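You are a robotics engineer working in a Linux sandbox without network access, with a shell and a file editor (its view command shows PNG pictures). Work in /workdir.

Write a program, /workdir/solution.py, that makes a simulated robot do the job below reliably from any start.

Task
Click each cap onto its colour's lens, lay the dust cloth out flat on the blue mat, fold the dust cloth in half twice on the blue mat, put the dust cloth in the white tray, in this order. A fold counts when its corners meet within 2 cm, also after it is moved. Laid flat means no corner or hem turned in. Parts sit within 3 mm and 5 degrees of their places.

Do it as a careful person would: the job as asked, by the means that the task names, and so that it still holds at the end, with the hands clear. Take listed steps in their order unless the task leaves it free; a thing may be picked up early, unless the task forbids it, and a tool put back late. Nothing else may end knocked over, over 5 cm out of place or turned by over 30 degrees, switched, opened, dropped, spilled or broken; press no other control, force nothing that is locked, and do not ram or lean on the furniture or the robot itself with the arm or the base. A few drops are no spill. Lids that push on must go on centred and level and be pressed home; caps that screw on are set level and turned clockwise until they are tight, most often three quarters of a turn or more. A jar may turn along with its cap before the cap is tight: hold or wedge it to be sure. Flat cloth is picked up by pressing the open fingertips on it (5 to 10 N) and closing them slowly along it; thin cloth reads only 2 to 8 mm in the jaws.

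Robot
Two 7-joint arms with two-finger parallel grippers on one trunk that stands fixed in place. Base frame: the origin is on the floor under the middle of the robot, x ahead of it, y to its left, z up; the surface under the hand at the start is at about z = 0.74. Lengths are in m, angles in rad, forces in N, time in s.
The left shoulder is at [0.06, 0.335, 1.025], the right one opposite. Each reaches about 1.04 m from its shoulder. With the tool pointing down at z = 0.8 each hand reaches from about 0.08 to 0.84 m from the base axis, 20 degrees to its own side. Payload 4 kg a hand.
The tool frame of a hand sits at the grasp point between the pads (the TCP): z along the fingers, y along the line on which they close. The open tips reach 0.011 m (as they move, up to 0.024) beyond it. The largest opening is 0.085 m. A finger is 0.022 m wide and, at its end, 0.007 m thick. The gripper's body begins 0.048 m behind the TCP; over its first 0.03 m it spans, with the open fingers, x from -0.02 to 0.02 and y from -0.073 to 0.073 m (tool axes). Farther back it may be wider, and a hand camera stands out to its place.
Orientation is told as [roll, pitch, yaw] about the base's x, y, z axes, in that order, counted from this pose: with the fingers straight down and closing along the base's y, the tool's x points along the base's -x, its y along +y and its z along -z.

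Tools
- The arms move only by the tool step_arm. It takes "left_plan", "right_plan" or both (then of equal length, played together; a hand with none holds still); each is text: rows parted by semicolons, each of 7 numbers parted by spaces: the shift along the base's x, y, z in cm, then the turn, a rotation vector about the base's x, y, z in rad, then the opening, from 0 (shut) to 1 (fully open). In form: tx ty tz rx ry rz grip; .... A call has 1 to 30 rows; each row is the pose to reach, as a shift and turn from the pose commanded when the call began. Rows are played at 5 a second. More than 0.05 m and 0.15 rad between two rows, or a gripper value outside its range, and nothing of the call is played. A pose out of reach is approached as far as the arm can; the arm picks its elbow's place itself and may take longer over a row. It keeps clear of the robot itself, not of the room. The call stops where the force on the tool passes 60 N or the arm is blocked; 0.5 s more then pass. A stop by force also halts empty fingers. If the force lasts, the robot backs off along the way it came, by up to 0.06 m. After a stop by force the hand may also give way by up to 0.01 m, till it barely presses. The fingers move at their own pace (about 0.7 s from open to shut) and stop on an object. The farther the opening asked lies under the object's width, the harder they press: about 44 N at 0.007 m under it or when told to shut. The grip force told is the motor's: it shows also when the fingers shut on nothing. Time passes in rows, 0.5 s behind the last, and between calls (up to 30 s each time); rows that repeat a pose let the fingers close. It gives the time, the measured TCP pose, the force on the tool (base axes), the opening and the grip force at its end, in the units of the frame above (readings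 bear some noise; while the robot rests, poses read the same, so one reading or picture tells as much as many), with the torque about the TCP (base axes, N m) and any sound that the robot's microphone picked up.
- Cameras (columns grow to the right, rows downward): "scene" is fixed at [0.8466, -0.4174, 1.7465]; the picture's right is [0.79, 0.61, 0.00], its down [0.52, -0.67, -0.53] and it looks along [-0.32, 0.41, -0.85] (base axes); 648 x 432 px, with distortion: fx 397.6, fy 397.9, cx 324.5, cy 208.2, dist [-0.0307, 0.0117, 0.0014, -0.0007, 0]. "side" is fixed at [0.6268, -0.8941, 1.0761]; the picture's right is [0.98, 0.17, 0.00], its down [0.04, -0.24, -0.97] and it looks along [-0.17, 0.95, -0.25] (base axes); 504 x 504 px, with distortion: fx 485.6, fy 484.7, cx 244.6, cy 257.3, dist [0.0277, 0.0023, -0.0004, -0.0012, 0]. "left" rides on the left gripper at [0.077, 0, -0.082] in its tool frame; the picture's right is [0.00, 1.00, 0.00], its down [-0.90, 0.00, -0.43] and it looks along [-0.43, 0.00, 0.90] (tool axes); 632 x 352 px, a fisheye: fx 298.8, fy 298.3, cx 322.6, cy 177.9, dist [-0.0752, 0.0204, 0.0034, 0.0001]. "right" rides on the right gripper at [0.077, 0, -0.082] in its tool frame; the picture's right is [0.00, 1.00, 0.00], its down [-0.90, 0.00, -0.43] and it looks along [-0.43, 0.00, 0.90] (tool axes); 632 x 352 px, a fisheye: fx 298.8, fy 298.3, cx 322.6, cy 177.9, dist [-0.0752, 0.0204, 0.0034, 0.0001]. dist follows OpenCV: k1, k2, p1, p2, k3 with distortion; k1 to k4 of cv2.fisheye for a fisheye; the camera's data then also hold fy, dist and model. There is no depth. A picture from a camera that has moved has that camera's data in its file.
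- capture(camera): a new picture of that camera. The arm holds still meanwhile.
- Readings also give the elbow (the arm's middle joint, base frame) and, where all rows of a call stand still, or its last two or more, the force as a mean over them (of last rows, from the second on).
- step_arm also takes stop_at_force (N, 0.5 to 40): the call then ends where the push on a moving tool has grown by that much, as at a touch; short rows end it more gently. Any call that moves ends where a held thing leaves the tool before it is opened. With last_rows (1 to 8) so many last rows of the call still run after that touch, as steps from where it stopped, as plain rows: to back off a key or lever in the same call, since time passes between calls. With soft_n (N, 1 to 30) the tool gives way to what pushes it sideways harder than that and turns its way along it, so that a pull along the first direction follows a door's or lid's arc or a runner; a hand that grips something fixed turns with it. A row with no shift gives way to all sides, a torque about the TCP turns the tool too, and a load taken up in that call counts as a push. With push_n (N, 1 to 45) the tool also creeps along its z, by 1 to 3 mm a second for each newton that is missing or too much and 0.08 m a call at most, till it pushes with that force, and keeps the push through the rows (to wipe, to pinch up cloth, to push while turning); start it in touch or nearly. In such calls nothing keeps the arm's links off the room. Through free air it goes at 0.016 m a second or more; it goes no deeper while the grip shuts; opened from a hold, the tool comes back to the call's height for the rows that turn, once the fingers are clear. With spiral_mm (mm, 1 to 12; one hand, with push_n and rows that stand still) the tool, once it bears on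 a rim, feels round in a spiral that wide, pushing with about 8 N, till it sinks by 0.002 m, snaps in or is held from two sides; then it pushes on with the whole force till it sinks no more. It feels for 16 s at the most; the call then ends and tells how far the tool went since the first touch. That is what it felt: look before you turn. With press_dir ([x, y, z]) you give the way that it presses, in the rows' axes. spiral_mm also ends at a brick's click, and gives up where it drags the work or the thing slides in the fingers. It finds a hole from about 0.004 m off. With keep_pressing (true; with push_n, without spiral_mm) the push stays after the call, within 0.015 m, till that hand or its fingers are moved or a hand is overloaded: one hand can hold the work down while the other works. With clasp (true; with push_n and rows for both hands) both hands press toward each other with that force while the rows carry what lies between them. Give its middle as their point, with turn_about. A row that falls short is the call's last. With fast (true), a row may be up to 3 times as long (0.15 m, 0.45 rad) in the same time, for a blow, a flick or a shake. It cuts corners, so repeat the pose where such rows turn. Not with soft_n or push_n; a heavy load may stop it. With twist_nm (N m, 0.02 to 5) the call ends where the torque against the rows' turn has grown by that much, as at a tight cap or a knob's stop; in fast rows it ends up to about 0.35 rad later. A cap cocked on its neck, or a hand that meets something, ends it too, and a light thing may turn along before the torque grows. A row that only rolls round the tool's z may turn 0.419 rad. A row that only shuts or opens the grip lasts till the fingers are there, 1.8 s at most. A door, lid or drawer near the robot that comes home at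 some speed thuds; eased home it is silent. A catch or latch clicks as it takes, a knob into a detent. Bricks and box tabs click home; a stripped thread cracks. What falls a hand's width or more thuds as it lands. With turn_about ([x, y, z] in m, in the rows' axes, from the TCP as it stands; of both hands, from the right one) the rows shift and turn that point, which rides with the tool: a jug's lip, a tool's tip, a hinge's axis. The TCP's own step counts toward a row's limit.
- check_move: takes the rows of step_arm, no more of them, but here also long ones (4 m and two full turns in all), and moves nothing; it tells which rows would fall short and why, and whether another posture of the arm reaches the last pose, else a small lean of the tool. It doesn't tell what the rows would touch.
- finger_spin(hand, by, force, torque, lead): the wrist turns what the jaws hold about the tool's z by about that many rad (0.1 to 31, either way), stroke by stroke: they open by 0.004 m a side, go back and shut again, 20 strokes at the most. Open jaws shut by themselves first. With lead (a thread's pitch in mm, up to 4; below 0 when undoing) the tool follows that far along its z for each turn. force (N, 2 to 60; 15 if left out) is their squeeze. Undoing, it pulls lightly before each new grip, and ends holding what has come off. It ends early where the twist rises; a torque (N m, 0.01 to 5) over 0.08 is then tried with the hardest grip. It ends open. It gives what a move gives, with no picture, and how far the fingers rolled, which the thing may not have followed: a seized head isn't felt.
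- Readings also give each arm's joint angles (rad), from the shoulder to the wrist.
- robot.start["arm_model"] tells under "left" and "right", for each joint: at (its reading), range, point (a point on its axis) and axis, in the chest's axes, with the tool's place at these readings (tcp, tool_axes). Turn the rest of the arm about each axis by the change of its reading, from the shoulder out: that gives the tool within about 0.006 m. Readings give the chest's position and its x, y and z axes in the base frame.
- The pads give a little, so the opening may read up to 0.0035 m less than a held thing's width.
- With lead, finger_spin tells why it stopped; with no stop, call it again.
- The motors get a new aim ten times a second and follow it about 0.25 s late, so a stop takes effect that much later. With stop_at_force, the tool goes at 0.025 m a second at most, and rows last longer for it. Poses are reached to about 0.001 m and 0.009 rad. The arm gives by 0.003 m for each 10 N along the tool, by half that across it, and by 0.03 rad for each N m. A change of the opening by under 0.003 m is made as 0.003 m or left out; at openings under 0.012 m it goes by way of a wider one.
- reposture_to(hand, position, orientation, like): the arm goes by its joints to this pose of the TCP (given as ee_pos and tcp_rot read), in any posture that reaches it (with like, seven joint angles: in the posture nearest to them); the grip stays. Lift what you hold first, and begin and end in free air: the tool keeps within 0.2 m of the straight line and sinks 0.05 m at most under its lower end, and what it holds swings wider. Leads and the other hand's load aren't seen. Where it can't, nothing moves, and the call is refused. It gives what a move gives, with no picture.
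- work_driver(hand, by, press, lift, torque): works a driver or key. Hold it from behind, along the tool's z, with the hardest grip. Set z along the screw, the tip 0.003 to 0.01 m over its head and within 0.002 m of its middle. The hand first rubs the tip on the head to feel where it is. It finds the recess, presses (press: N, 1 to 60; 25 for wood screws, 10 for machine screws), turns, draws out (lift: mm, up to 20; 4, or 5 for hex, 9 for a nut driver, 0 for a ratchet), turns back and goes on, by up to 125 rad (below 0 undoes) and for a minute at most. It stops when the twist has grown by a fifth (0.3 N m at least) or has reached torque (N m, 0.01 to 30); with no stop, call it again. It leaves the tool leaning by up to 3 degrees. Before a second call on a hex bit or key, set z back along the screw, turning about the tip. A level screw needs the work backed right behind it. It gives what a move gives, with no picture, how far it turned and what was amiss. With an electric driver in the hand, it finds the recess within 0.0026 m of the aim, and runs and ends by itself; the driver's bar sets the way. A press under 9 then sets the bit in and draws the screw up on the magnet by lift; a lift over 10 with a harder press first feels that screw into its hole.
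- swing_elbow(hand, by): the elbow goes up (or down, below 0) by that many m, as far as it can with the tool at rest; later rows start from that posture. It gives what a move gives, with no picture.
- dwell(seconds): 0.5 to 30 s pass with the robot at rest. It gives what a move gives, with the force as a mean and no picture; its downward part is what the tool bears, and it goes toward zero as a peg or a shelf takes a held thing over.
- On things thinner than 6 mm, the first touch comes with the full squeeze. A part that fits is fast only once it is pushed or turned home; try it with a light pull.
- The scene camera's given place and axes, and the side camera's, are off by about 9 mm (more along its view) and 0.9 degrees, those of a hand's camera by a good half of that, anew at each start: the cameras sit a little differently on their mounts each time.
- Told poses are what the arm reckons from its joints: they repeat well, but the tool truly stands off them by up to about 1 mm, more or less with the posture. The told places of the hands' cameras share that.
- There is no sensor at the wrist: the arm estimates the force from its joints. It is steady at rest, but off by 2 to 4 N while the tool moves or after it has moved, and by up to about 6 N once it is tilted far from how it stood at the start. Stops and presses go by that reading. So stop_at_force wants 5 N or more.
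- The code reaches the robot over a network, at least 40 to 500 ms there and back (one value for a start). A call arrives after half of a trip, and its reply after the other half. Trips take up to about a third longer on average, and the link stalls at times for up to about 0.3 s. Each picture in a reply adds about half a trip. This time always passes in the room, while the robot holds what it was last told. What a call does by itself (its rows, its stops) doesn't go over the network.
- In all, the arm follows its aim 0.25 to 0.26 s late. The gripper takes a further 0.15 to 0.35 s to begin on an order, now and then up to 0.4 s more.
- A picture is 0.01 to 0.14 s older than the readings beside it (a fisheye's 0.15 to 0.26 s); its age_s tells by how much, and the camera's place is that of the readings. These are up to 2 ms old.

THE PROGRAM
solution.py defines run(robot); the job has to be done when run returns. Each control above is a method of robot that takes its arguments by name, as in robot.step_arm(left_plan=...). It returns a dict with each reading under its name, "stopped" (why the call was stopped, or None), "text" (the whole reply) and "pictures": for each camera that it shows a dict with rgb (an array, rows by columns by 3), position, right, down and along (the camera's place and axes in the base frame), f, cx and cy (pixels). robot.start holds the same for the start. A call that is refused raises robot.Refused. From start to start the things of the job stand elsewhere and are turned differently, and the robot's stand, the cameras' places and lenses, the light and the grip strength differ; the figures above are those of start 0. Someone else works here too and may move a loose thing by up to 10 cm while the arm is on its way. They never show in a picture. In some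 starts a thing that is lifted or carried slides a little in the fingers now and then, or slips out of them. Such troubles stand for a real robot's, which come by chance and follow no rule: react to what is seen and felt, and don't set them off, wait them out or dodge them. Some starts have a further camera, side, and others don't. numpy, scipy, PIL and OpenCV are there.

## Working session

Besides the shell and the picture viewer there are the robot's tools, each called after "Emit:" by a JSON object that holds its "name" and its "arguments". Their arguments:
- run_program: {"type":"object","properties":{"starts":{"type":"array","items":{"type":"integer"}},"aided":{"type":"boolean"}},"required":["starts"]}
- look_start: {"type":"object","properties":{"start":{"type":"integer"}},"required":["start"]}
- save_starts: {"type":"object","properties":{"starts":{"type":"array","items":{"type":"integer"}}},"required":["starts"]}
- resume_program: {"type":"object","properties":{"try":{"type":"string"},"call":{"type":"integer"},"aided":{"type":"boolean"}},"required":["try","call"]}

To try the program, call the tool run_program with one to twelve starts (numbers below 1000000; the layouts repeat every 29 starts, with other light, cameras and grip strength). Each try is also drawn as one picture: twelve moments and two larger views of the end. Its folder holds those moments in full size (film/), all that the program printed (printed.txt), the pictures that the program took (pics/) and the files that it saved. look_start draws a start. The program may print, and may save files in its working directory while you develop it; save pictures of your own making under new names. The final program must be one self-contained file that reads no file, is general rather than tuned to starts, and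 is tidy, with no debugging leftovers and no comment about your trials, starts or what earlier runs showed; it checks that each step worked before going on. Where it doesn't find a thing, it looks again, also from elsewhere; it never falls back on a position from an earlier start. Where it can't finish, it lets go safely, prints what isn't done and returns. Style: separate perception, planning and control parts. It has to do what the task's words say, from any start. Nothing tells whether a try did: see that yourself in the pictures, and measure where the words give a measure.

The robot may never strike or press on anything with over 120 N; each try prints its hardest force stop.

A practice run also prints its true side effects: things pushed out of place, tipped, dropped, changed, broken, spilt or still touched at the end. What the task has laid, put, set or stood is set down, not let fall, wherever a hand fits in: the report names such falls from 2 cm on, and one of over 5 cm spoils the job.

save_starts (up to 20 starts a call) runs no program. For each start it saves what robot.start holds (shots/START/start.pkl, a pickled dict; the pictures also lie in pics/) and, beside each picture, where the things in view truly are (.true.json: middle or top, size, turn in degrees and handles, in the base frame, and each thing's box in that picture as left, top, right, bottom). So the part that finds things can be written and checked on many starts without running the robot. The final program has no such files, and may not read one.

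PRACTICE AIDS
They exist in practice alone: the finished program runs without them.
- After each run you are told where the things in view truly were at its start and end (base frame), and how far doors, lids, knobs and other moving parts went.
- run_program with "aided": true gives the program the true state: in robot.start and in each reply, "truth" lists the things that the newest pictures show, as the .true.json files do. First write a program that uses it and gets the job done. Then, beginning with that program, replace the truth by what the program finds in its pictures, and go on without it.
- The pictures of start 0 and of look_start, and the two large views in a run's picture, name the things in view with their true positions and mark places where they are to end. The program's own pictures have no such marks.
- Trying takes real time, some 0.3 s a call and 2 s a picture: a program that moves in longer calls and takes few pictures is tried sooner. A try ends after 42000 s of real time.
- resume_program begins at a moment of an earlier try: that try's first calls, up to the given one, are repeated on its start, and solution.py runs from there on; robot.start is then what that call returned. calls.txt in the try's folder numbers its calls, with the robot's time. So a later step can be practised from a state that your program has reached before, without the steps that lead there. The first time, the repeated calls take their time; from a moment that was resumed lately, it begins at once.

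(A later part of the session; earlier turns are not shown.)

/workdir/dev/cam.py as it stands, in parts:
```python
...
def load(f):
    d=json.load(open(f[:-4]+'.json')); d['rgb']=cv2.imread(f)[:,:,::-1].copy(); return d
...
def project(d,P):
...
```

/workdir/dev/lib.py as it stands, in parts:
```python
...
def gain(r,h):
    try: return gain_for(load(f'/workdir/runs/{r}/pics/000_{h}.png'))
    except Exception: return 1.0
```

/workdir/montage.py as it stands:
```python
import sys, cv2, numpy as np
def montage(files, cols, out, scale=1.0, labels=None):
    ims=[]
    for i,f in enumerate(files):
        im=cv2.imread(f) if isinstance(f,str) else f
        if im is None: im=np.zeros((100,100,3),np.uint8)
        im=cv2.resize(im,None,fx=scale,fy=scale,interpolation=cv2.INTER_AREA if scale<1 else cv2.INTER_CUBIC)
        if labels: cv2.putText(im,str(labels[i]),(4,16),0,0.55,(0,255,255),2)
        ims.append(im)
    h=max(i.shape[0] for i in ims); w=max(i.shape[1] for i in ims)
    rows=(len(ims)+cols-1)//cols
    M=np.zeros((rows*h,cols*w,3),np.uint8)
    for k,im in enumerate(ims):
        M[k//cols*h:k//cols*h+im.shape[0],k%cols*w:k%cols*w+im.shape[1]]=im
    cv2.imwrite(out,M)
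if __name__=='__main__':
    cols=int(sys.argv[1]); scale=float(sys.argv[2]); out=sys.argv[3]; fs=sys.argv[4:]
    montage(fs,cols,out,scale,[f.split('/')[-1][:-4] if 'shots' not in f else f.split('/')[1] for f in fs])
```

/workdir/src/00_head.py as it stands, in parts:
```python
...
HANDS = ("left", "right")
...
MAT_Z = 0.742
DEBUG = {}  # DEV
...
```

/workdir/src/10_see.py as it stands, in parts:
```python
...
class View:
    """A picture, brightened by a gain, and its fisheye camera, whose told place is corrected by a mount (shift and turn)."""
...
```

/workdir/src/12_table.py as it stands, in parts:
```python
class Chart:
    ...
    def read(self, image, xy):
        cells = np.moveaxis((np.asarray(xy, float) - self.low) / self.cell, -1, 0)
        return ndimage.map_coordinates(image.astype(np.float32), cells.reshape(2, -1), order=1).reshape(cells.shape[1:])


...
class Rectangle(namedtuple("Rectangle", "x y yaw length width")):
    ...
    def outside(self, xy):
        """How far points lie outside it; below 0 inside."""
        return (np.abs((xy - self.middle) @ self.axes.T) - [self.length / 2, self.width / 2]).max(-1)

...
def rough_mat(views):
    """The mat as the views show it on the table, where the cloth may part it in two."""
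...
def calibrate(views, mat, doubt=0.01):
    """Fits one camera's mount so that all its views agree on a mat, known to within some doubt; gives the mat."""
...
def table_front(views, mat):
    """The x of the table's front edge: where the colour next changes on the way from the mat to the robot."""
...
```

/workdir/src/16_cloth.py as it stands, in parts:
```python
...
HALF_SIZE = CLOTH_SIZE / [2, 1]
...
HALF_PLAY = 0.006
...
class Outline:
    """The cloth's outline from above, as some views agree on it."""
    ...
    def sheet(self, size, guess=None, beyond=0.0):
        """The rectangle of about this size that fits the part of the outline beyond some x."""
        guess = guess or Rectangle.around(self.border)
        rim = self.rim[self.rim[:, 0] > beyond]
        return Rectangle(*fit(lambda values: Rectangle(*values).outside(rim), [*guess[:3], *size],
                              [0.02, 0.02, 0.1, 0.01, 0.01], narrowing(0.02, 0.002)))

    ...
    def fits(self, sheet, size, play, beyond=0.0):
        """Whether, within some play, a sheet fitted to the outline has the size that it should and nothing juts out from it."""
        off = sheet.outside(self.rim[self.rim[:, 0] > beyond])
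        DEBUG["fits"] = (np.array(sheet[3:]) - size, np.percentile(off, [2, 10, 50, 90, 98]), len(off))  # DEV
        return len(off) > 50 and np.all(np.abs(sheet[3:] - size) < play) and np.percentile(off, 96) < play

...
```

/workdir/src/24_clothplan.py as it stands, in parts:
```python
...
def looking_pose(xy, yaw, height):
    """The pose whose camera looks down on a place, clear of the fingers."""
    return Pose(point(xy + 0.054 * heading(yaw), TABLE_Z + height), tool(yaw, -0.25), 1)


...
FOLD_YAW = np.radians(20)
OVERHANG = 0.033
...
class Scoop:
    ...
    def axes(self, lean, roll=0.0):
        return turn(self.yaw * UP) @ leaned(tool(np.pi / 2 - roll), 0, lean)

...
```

```bash
cd /workdir && cat src/12_table.py | sed -n 60,132p; for s in 1051 1050; do grep -n "capture" runs/208_start$s/calls.txt | wc -l; done; head -5 runs/208_start1051/calls.txt | cut -c1-250; ls runs/208_start1051 | head -20
```

```text
        return self.middle + (signs * [self.length / 2, self.width / 2]) @ self.axes

    def outside(self, xy):
        """How far points lie outside it; below 0 inside."""
        return (np.abs((xy - self.middle) @ self.axes.T) - [self.length / 2, self.width / 2]).max(-1)

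    @classmethod
    def around(cls, xy):
        """The smallest one round some points, with its length along the side nearest to x."""
        middle, size, degrees = cv2.minAreaRect(np.float32(xy) * 1000)
        quarters = round(degrees / 90)
        length, width = size[::-1] if quarters % 2 else size
        return cls(middle[0] / 1000, middle[1] / 1000, np.radians(degrees - 90 * quarters), length / 1000, width / 1000)


def rough_mat(views):
    """The mat as the views show it on the table, where the cloth may part it in two."""
    chart = Chart((0.3, -0.9), (1.1, 0.9), 0.005)
    seen = np.max([chart.draw(view, grown(view.paint("mat"), -1), MAT_Z) for view in views], 0) > 0.5
    whole, mat = np.zeros_like(seen), None
    for part in patches(grown(grown(seen, -3), 3), 300):
        joined = Rectangle.around(chart.xy[whole | part])
        if np.all(joined[3:] < MAT_SIZE + MAT_PLAY):
            whole, mat = whole | part, joined
    if mat is None or np.any(mat[3:] < MAT_SIZE - MAT_PLAY):
        raise Trouble("the blue mat is not in sight")
    return mat


def mat_border(view, mat):
    """Rays to where the mat meets the bare table."""
    pixels = view.edges("mat")
    beside_table = grown(grown(view.paint("table"), -1), 4) & ~grown(grown(view.paint("cloth"), -1), 5)
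    pixels = pixels[within(grown(grown(view.paint("mat"), -2), 5) & beside_table, pixels)]
    rays = view.bearings(pixels)
    xy = view.on_level(rays, MAT_Z)
    place = view.frame()[0]
    steep = np.linalg.norm(xy - place[:2], axis=1) < 1.4 * (place[2] - MAT_Z)
    return rays[steep & (np.abs(mat.outside(xy)) < 0.04)][::2]


def calibrate(views, mat, doubt=0.01):
    """Fits one camera's mount so that all its views agree on a mat, known to within some doubt; gives the mat."""
    borders = [mat_border(view, mat) for view in views]

    def errors(guess):
        mount, shape = guess[:6], Rectangle(*guess[6:])
        gaps = [np.minimum(*(shape.outside(view.on_level(rays, z, mount)) for z in (TABLE_Z, MAT_Z)))
                for view, rays in zip(views, borders)]
        return np.concatenate(gaps)

    spread = [0.005, 0.005, 0.008] + [0.009] * 3 + [doubt * share for share in (1, 1, 2, 1.5, 1.5)]
    guess = fit(errors, [0] * 6 + list(mat), spread, narrowing(0.02, 0.001))
    views[0].mount[:] = guess[:6]
    DEBUG.update(cal=np.median(np.abs(errors(guess))), n=[len(b) for b in borders])  # DEV
    return Rectangle(*guess[6:])



def table_front(views, mat):
    """The x of the table's front edge: where the colour next changes on the way from the mat to the robot."""
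    front = mat.x - mat.length / 2
    chart = Chart((front - 0.07, mat.y - mat.width / 2), (front - 0.003, mat.y + mat.width / 2), 0.001)
    change = 0
    for view in views:
        place = view.frame()[0]
        if abs(place[0] - front) < place[2] - TABLE_Z:
            seen = chart.draw(view, view.smooth, TABLE_Z)
            on_table = (chart.draw(view, view.paint("table"), TABLE_Z)[-5:] > 0.99).all(0) & seen.any(2).all(0)
            steps = np.linalg.norm(ndimage.gaussian_filter1d(seen, 1, axis=0, order=1), axis=2)
            change = change + np.minimum(steps[:, on_table], 0.02).sum(1)
    DEBUG["front"] = change  # DEV
    return chart.low[0] + chart.cell * np.argmax(change[:-4]) if np.max(change) > 1 else None
543
58
1 3.4 s step_arm
2 5.0 s dwell
3 5.6 s capture
4 6.3 s capture
5 10.2 s step_arm
calls.txt
film
film.png
pics
printed.txt
solution.py
```

```bash
cd /workdir && ls -d runs/18[6-9]_* runs/19[0-3]_* | tr '\n' ' '; cat > dev/h1.py <<'EOF'
exec(open('/workdir/dev/lib.py').read())
from multiprocessing import Pool
def site(name):
    r='/workdir/runs/'+name
    fs={h:sorted(glob.glob(r+'/pics/*_%s.png'%h),key=lambda f:int(f.split('/')[-1].split('_')[0])) for h in HANDS}; g={h:gain(name,h) for h in HANDS}; m={h:np.zeros(6) for h in HANDS}
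    V={h:[View(load(f),m[h],g[h]) for f in fs[h][:5]] for h in HANDS}
    rough=rough_mat([V[h][0] for h in HANDS])
    mats={h:calibrate(V[h],rough) for h in HANDS}
    mat=Rectangle(*np.mean(list(mats.values()),0))
    edge=float(np.mean([e for h in HANDS if (e:=table_front(V[h],mats[h]))]))
    return fs,m,g,mat,edge
def one(name):
    try:
        fs,m,g,mat,edge=site(name)
    except Exception as e: return name+' '+str(e)
    P=looking_pose(np.zeros(2),FOLD_YAW+np.pi,0.26)
    out=[]
    for f in fs['right'][5:]:
        d=json.load(open(f[:-4]+'.json'))
        if abs(np.dot(d['right'],P.R[:,1])-1)<0.002 and abs(np.dot(d['along'],P.R@[-0.43,0,0.9])-1)<0.006 and abs(d['position'][2]-1.06)<0.05:
            v=View(load(f),m['right'],g['right'])
            over=np.array([edge-OVERHANG,min(0.15,mat.y+0.17)])
            goal=Rectangle(*(over+HALF_SIZE*[0.5,-0.5]@Rectangle(0,0,FOLD_YAW,0,0).axes),FOLD_YAW,*HALF_SIZE)
            try: o=Outline([v],mat)
            except Trouble: continue
            half=o.sheet(HALF_SIZE,goal,edge+0.005); ok=o.fits(half,HALF_SIZE,HALF_PLAY,edge+0.005)
            sz,pc,n=DEBUG['fits']; off=half.outside(o.rim[o.rim[:,0]>edge+0.005])
            out.append('%s %s %s size %s p96 %.1f pc %s shift %s yaw %.1f maty %.3f edge %.3f'%(name,f.split('/')[-1],ok,(1000*sz).round(1),1000*np.percentile(off,96),(1000*pc).round(1),(1000*goal.axes@(half.middle-goal.middle)).round(1),np.degrees(half.yaw-goal.yaw),mat.y,edge))
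    return '\n'.join(out)
if __name__=='__main__':
    names=[f.split('/')[-1] for p in sys.argv[1:] for f in sorted(glob.glob('/workdir/runs/%s_start*'%p))]
    with Pool(6) as p:
        for s in p.imap(one,names): print(s)
EOF
nproc; time OMP_NUM_THREADS=1 python3 dev/h1.py 188 189 190 208
```

```text
runs/186_start313 runs/187_start310 runs/187_start312 runs/187_start313 runs/187_start315 runs/187_start316 runs/187_start317 runs/187_start318 runs/187_start319 runs/188_start1012 runs/188_start1013 runs/188_start1014 runs/188_start1015 runs/188_start1016 runs/188_start1017 runs/188_start1018 runs/188_start1019 runs/188_start1020 runs/188_start1021 runs/188_start1022 runs/188_start1023 runs/189_start1024 runs/189_start1025 runs/189_start1026 runs/189_start1027 runs/189_start1028 runs/189_start1029 runs/189_start1030 runs/189_start1031 runs/189_start1032 runs/189_start1033 runs/189_start1034 runs/189_start1035 runs/190_start1024 runs/191_start1024 runs/192_start1024 runs/193_start1024 2
188_start1012 234_right.png True size [-1.8  1.8] p96 2.7 pc [-1.4 -1.   0.1  2.3  2.8] shift [-12.4  -3.1] yaw 2.7 maty 0.092 edge 0.432
188_start1013 243_right.png True size [0.2 4. ] p96 1.9 pc [-1.6 -1.  -0.1  1.6  2.2] shift [-10.8  -2.4] yaw 2.8 maty 0.089 edge 0.432
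188_start1014 229_right.png True size [-1.   2.9] p96 2.8 pc [-1.7 -1.2  0.   2.2  2.9] shift [-9.7 -2.9] yaw 2.6 maty -0.060 edge 0.434
188_start1015 245_right.png True size [-2.1  1. ] p96 3.7 pc [-1.2 -1.   0.   2.6  3.8] shift [-10.9  -4.4] yaw 3.0 maty 0.089 edge 0.432
188_start1016 233_right.png True size [-0.   2.6] p96 2.3 pc [-1.6 -1.3 -0.   1.8  3.1] shift [-7.4 -2. ] yaw 1.8 maty -0.058 edge 0.433
188_start1017 227_right.png True size [-0.2  2.6] p96 1.8 pc [-1.5 -1.3 -0.   1.4  2.2] shift [-11.6  -3.4] yaw 3.0 maty -0.062 edge 0.430
188_start1018 227_right.png True size [-1.4  2.5] p96 4.0 pc [-1.3 -0.9  0.1  3.   4.1] shift [-10.1  -2.3] yaw 2.4 maty 0.041 edge 0.432
188_start1019 243_right.png True size [-0.5  3.1] p96 3.5 pc [-1.4 -1.   0.1  2.9  3.7] shift [-7.9 -3.7] yaw 2.2 maty -0.058 edge 0.433
188_start1020 226_right.png True size [-0.8  0.7] p96 2.6 pc [-1.4 -1.1  0.   2.3  2.9] shift [-12.6  -3.2] yaw 2.9 maty -0.063 edge 0.433
188_start1021 256_right.png True size [-1.   3.8] p96 2.6 pc [-1.7 -1.3 -0.   1.8  3.5] shift [-10.3  -1.2] yaw 2.1 maty -0.111 edge 0.431
188_start1022 227_right.png True size [-1.4  4.8] p96 2.9 pc [-1.3 -1.   0.   2.   3.9] shift [-8.9 -0.3] yaw 1.6 maty -0.113 edge 0.431
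188_start1023 246_right.png True size [-1.4  3.1] p96 3.2 pc [-1.3 -1.   0.1  2.6  3.3] shift [-10.1  -1.7] yaw 2.3 maty 0.086 edge 0.433
189_start1024 276_right.png True size [-0.7  5.1] p96 2.2 pc [-1.5 -1.3  0.1  1.8  2.9] shift [-7.7 -0.6] yaw 2.1 maty -0.060 edge 0.432
189_start1025 225_right.png True size [-1.   3.1] p96 3.1 pc [-1.4 -1.   0.1  2.4  3.2] shift [-11.5  -2.2] yaw 2.3 maty -0.012 edge 0.432
189_start1026 285_right.png True size [-0.4  4. ] p96 2.5 pc [-1.4 -1.2  0.1  1.9  3.2] shift [-7.8 -0.7] yaw 2.0 maty 0.037 edge 0.434
189_start1027 237_right.png True size [-0.8  2.7] p96 2.8 pc [-2.2 -1.2  0.   2.1  2.8] shift [-10.3  -4.4] yaw 3.3 maty -0.009 edge 0.434
189_start1028 232_right.png True size [-0.7  2.3] p96 2.5 pc [-1.4 -1.2  0.1  2.   2.7] shift [-9.6 -5.8] yaw 2.9 maty -0.006 edge 0.434
189_start1029 229_right.png True size [-1.   1.1] p96 2.6 pc [-1.6 -1.2  0.   2.1  2.7] shift [-9.4 -4.9] yaw 2.6 maty -0.112 edge 0.434
189_start1030 227_right.png True size [-1.4  2.9] p96 2.8 pc [-1.2 -1.   0.1  2.3  2.9] shift [-11.9  -1.7] yaw 2.3 maty 0.039 edge 0.431
189_start1031 223_right.png True size [-0.6  1.2] p96 3.1 pc [-1.2 -1.   0.   2.6  3.2] shift [-11.3  -5.3] yaw 2.9 maty -0.060 edge 0.432
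189_start1032 238_right.png True size [-1.3  2.3] p96 3.7 pc [-1.4 -1.   0.1  2.5  3.9] shift [-9.5 -2.6] yaw 2.8 maty 0.090 edge 0.433
189_start1033 223_right.png True size [-0.   3.4] p96 3.0 pc [-1.4 -1.1  0.1  2.3  3.1] shift [-9.  -1.3] yaw 2.6 maty 0.097 edge 0.433
189_start1034 240_right.png True size [-1.1  0.9] p96 3.1 pc [-1.4 -1.1  0.   2.6  4.5] shift [-13.6  -1.9] yaw 3.3 maty 0.040 edge 0.432
189_start1035 240_right.png True size [-0.6  3.1] p96 2.1 pc [-1.6 -1.1 -0.   1.7  2.3] shift [-11.2  -1.3] yaw 2.8 maty 0.039 edge 0.431
190_start1024 list index out of range
208_start1040 255_right.png True size [-1.4  2.3] p96 3.6 pc [-1.5 -1.1  0.1  2.1  3.8] shift [-11.4  -3.7] yaw 2.8 maty -0.063 edge 0.434
208_start1048 330_right.png True size [-1.  3.] p96 2.6 pc [-1.7 -1.3  0.   1.8  3.1] shift [-8.7 -1.2] yaw 2.0 maty -0.060 edge 0.433
208_start1049 244_right.png True size [-1.1  2.3] p96 3.3 pc [-1.6 -1.1  0.1  2.4  3.4] shift [-11.4  -3. ] yaw 2.9 maty -0.063 edge 0.433
208_start1050 257_right.png True size [-2.   0.6] p96 2.6 pc [-1.8 -1.   0.   1.9  2.7] shift [-12.2  -2.9] yaw 2.2 maty -0.111 edge 0.435
208_start1051 246_right.png False size [-0.5  3.5] p96 7.2 pc [-1.6 -1.4  0.4  4.9  7.8] shift [-9.6  3. ] yaw 1.6 maty -0.112 edge 0.431
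208_start1052 244_right.png True size [-1.1  2.2] p96 2.8 pc [-1.4 -1.  -0.   2.5  2.9] shift [-12.3  -0.8] yaw 2.8 maty 0.092 edge 0.432
208_start1053 279_right.png False size [-1.6  4.3] p96 7.8 pc [-2.5 -1.2  0.3  6.9  8.2] shift [-8.  -1.6] yaw 2.1 maty -0.060 edge 0.431
208_start1054 259_right.png True size [-0.9  2.7] p96 2.7 pc [-1.5 -1.1  0.   2.2  2.8] shift [-10.  -4.] yaw 3.1 maty -0.011 edge 0.434
208_start1055 253_right.png True size [-0.7  1.2] p96 2.8 pc [-1.6 -1.1 -0.1  2.   3. ] shift [-11.6  -2.6] yaw 3.1 maty 0.038 edge 0.431
208_start1056 243_right.png False size [-1.9  4.1] p96 6.7 pc [-3.5 -1.   0.1  3.5  8.7] shift [-10.1   2.2] yaw 1.3 maty -0.010 edge 0.430
208_start1056 385_right.png True size [0.6 4.7] p96 3.0 pc [-2.9 -1.5  0.   2.   3.2] shift [-11.   -5.7] yaw 3.0 maty -0.010 edge 0.430
208_start1057 248_right.png True size [-0.5  3.8] p96 3.4 pc [-1.9 -1.2  0.1  2.5  3.6] shift [-8.7 -2.1] yaw 2.4 maty -0.011 edge 0.434
208_start1058 271_right.png True size [-2.   2.3] p96 2.9 pc [-1.7 -0.9  0.1  2.1  3.3] shift [-6.5 -1.5] yaw 1.1 maty -0.109 edge 0.433
real	0m15.815s
user	0m28.648s
sys	0m2.068s
```

```bash
cd /workdir && cat > dev/h2.py <<'EOF'
exec(open('/workdir/dev/h1.py').read().split("if __name__")[0])
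ims=[]
for name,pic in [('208_start1051','246'),('208_start1053','279'),('208_start1056','243'),('208_start1050','257'),('188_start1018','227'),('188_start1022','227')]:
    fs,m,g,mat,edge=site(name)
    v=View(load('/workdir/runs/%s/pics/%s_right.png'%(name,pic)),m['right'],g['right'])
    over=np.array([edge-OVERHANG,min(0.15,mat.y+0.17)])
    goal=Rectangle(*(over+HALF_SIZE*[0.5,-0.5]@Rectangle(0,0,FOLD_YAW,0,0).axes),FOLD_YAW,*HALF_SIZE)
    o=Outline([v],mat); half=o.sheet(HALF_SIZE,goal,edge+0.005)
    S=1500; a,b=np.mgrid[0.14:-0.14:-1/S,0.18:-0.18:-1/S]
    xy=goal.middle+np.stack([a,b],-1)@goal.axes
    P=v.project(np.concatenate([xy,np.full(a.shape+(1,),MAT_Z+0.002)],-1).reshape(-1,3)).reshape(a.shape+(2,)).astype(np.float32)
    im=cv2.remap(v.rgb[:,:,::-1].copy(),P[...,0],P[...,1],cv2.INTER_CUBIC)
    px=lambda q:(lambda u:np.int32(np.round(np.stack([(0.18-u[...,1])*S,(0.14-u[...,0])*S],-1))))((q-goal.middle)@goal.axes.T)
    cv2.polylines(im,[px(half.corners)],True,(0,255,0),1); cv2.polylines(im,[px(goal.corners)],True,(255,255,255),1)
    cv2.putText(im,name,(150,20),0,0.6,(0,255,255),2); ims.append(im)
cv2.imwrite('/tmp/half2.png',np.vstack([np.hstack(ims[:3]),np.hstack(ims[3:])]))
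EOF
python3 dev/h2.py; for s in 1051:238:239:232:233 1053:271:272:265:266 1056:234:235:228:229; do IFS=: read n a b c d <<< $s; echo runs/208_start$n/pics/{$a,$b}_*.png; done > /tmp/l.txt; python3 montage.py 2 1.1 /tmp/pl.png $(cat /tmp/l.txt); ls runs/208_start1051/pics | sed -n '470,520p' | grep png | tr '\n' ' '
```

```text
2012_left.png 2020_left.png 2024_left.png 2036_left.png 2037_right.png 2040_right.png 2044_right.png 204_left.png 2050_left.png 2054_left.png 2062_left.png 2066_left.png 2077_left.png 2078_right.png 2082_right.png 2086_right.png 2092_left.png 2096_left.png 2107_left.png 2108_right.png 2116_left.png 2117_right.png 2125_left.png 2126_right.png 2132_left.png 2140_left.png bash: 12097 Killed                     python3 montage.py 2 1.1 /tmp/pl.png $(cat /tmp/l.txt)
```

View /tmp/half2.png

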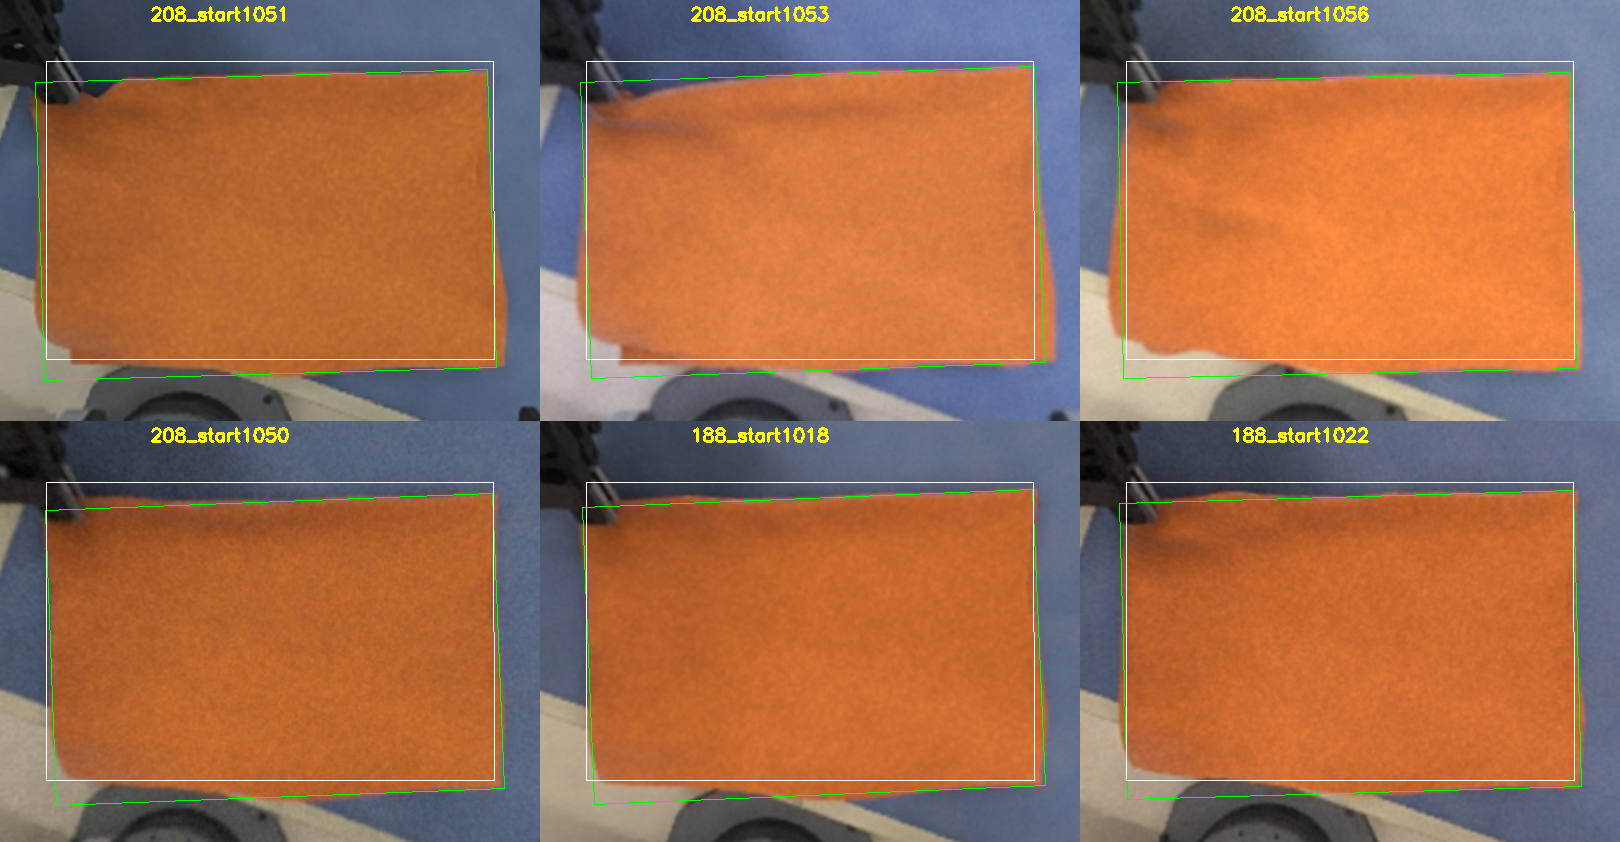

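```bash
cd /workdir && R=runs/208_start; ls ${R}1050/pics | grep -E '^2[3-5][0-9]_.*png' | tr '\n' ' '; python3 montage.py 3 0.85 /tmp/pl.png ${R}1051/pics/226_left.png ${R}1051/pics/238_left.png ${R}1051/pics/239_right.png ${R}1053/pics/260_left.png ${R}1053/pics/271_left.png ${R}1053/pics/272_right.png ${R}1056/pics/223_left.png ${R}1056/pics/234_left.png ${R}1056/pics/235_right.png ${R}1050/pics/238_left.png ${R}1050/pics/249_left.png ${R}1050/pics/250_right.png; sed -n 226,247p ${R}1051/calls.txt | tr '\n' '|'; echo; sed -n 260,280p ${R}1053/calls.txt | tr '\n' '|'; echo;  sed -n 223,244p ${R}1056/calls.txt | tr '\n' '|'; echo; sed -n 238,258p ${R}1050/calls.txt | tr '\n' '|'
```

```text
237_left.png 238_right.png 242_left.png 243_right.png 248_left.png 249_right.png 257_right.png 226 457.7 s step_arm|227 460.1 s step_arm|228 464.1 s step_arm|229 465.6 s dwell|230 466.2 s capture|231 467.0 s capture|232 470.6 s step_arm|233 473.8 s step_arm|234 475.3 s dwell|235 475.8 s capture|236 478.4 s step_arm|237 481.2 s step_arm|238 482.8 s dwell|239 483.4 s capture|240 486.1 s step_arm|241 487.4 s step_arm|242 488.7 s step_arm|243 490.9 s step_arm|244 492.2 s step_arm|245 494.5 s step_arm|246 496.1 s dwell|247 496.6 s capture|
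260 414.2 s step_arm|261 416.3 s step_arm|262 419.6 s step_arm|263 420.8 s dwell|264 421.0 s capture|265 421.3 s capture|266 423.7 s step_arm|267 424.9 s dwell|268 425.1 s capture|269 427.1 s step_arm|270 429.6 s step_arm|271 430.8 s dwell|272 431.0 s capture|273 433.2 s step_arm|274 434.9 s step_arm|275 436.9 s step_arm|276 442.2 s step_arm|277 443.4 s dwell|278 443.5 s capture|279 445.4 s step_arm|280 448.0 s step_arm|
223 364.0 s step_arm|224 365.1 s dwell|225 365.2 s capture|226 371.5 s step_arm|227 373.7 s step_arm|228 378.0 s step_arm|229 380.2 s step_arm|230 383.2 s step_arm|231 384.2 s dwell|232 384.4 s capture|233 384.6 s capture|234 386.4 s step_arm|235 387.5 s dwell|236 387.6 s capture|237 389.3 s step_arm|238 391.9 s step_arm|239 393.0 s dwell|240 393.1 s capture|241 395.2 s step_arm|242 396.0 s step_arm|243 396.8 s step_arm|244 398.6 s step_arm|
238 405.3 s step_arm|239 407.1 s step_arm|240 408.2 s step_arm|241 411.6 s step_arm|242 412.7 s dwell|243 412.9 s capture|244 413.1 s capture|245 415.1 s step_arm|246 417.9 s step_arm|247 419.1 s dwell|248 419.2 s capture|249 420.4 s step_arm|250 426.0 s step_arm|251 429.2 s step_arm|252 430.4 s dwell|253 430.6 s capture|254 437.1 s step_arm|255 438.9 s step_arm|256 443.8 s step_arm|257 446.2 s step_arm|258 450.5 s step_arm|[ WARN:0@0.068] global loadsave.cpp:275 findDecoder imread_('runs/208_start1050/pics/238_left.png'): can't open/read file: check file path/integrity
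[ WARN:0@0.068] global loadsave.cpp:275 findDecoder imread_('runs/208_start1050/pics/249_left.png'): can't open/read file: check file path/integrity
[ WARN:0@0.068] global loadsave.cpp:275 findDecoder imread_('runs/208_start1050/pics/250_right.png'): can't open/read file: check file path/integrity
```

View /tmp/pl.png

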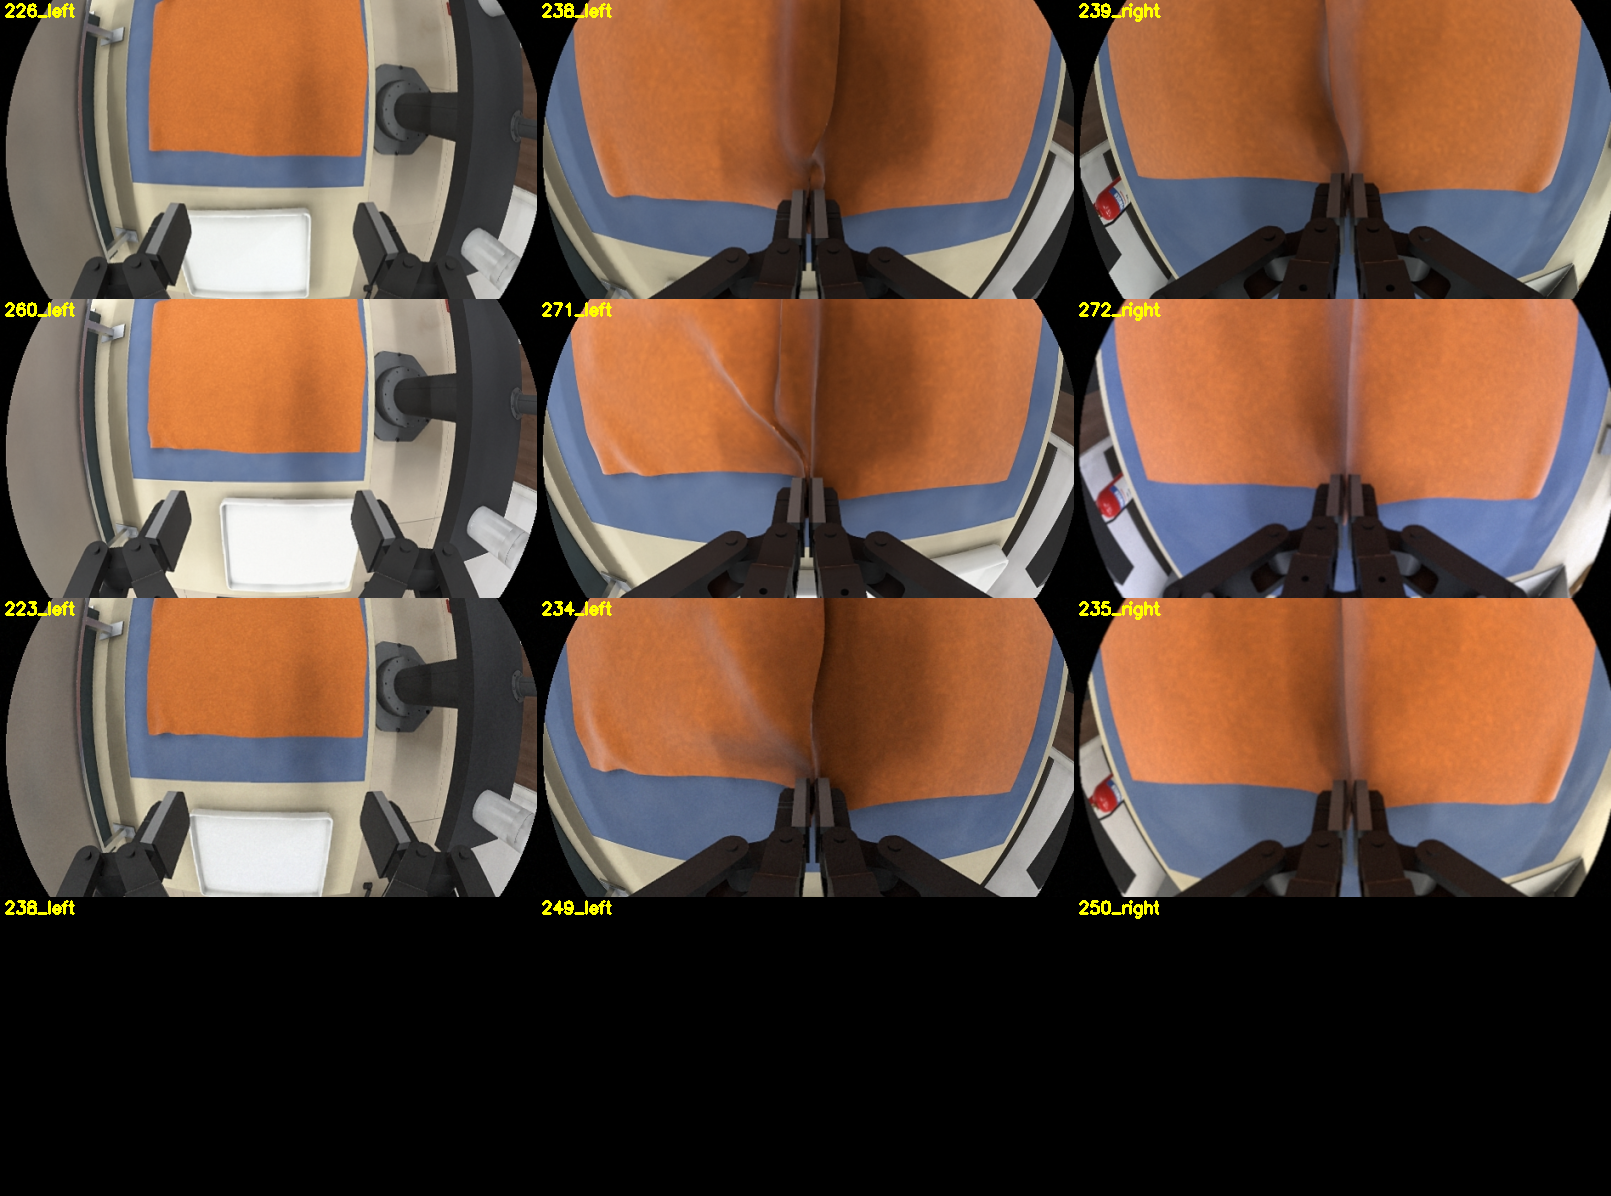

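```bash
cd /workdir && ls -d runs/19[4-9]_* runs/20[0-7]_* | sed 's/runs.//' | tr '\n' ' '; cat > dev/h3.py <<'EOF'
exec(open('/workdir/dev/h1.py').read().split("if __name__")[0])
num=lambda f:int(f.split('/')[-1].split('_')[0])
def two(name):
    try: fs,m,g,mat,edge=site(name)
    except Exception as e: return []
    res=[]
    for line in one(name).splitlines():
        n=int(line.split()[1].split('_')[0]); p96=float(line.split('p96 ')[1].split()[0])
        V={h:[View(load(f),m[h],g[h]) for f in [f for f in fs[h] if num(f)<n][-3:]] for h in HANDS}
        res.append(dict(name=name,n=n,p96=p96,mat=tuple(mat),edge=edge,m=m,g=g,f={h:[f for f in fs[h] if num(f)<n][-3:] for h in HANDS}))
    return res
if __name__=='__main__':
    names=[f.split('/')[-1] for p in sys.argv[1:] for f in sorted(glob.glob('/workdir/runs/%s_start*'%p))]
    with Pool(2) as p: R=sum(p.map(two,names),[])
    pickle.dump(R,open('/tmp/h3.pkl','wb')); print(len(R))
    for h in HANDS:
        ims=[]
        for r in R:
            im=cv2.imread(r['f'][h][-1])[60:290,190:450]; im=cv2.resize(im,None,fx=0.77,fy=0.77,interpolation=cv2.INTER_AREA); cv2.putText(im,'%s %.1f'%(r['name'][-4:],r['p96']),(3,14),0,0.5,(0,255,255) if r['p96']<5 else (0,255,0),2); ims.append(im)
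        ims+=[ims[0]*0]*(-len(ims)%8)
        cv2.imwrite('/tmp/pl_%s.png'%h,np.vstack([np.hstack(ims[i:i+8]) for i in range(0,len(ims),8)]))
EOF
grep -l "" runs/*_start104[1-7]/printed.txt | tr '\n' ' '; R=$(ls -d runs/*_start1047 | head -1 | sed 's/runs.//;s/_.*//'); OMP_NUM_THREADS=1 python3 dev/h3.py 188 189 $R 208
```

```text
194_start1026 195_start1026 196_start1026 197_start1026 198_start1036 198_start1037 198_start1038 198_start1039 198_start1040 198_start1041 198_start1042 198_start1043 198_start1044 198_start1045 198_start1046 198_start1047 199_start320 199_start321 200_start322 200_start323 200_start324 200_start325 200_start326 200_start327 201_start328 201_start329 201_start330 201_start331 202_start332 202_start333 202_start334 202_start335 202_start336 202_start337 203_start333 203_start334 203_start338 203_start339 204_start338 204_start340 204_start341 204_start342 205_start342 205_start343 205_start344 206_start344 207_start341 207_start345 207_start346 runs/198_start1041/printed.txt runs/198_start1042/printed.txt runs/198_start1043/printed.txt runs/198_start1044/printed.txt runs/198_start1045/printed.txt runs/198_start1046/printed.txt runs/198_start1047/printed.txt 49
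```

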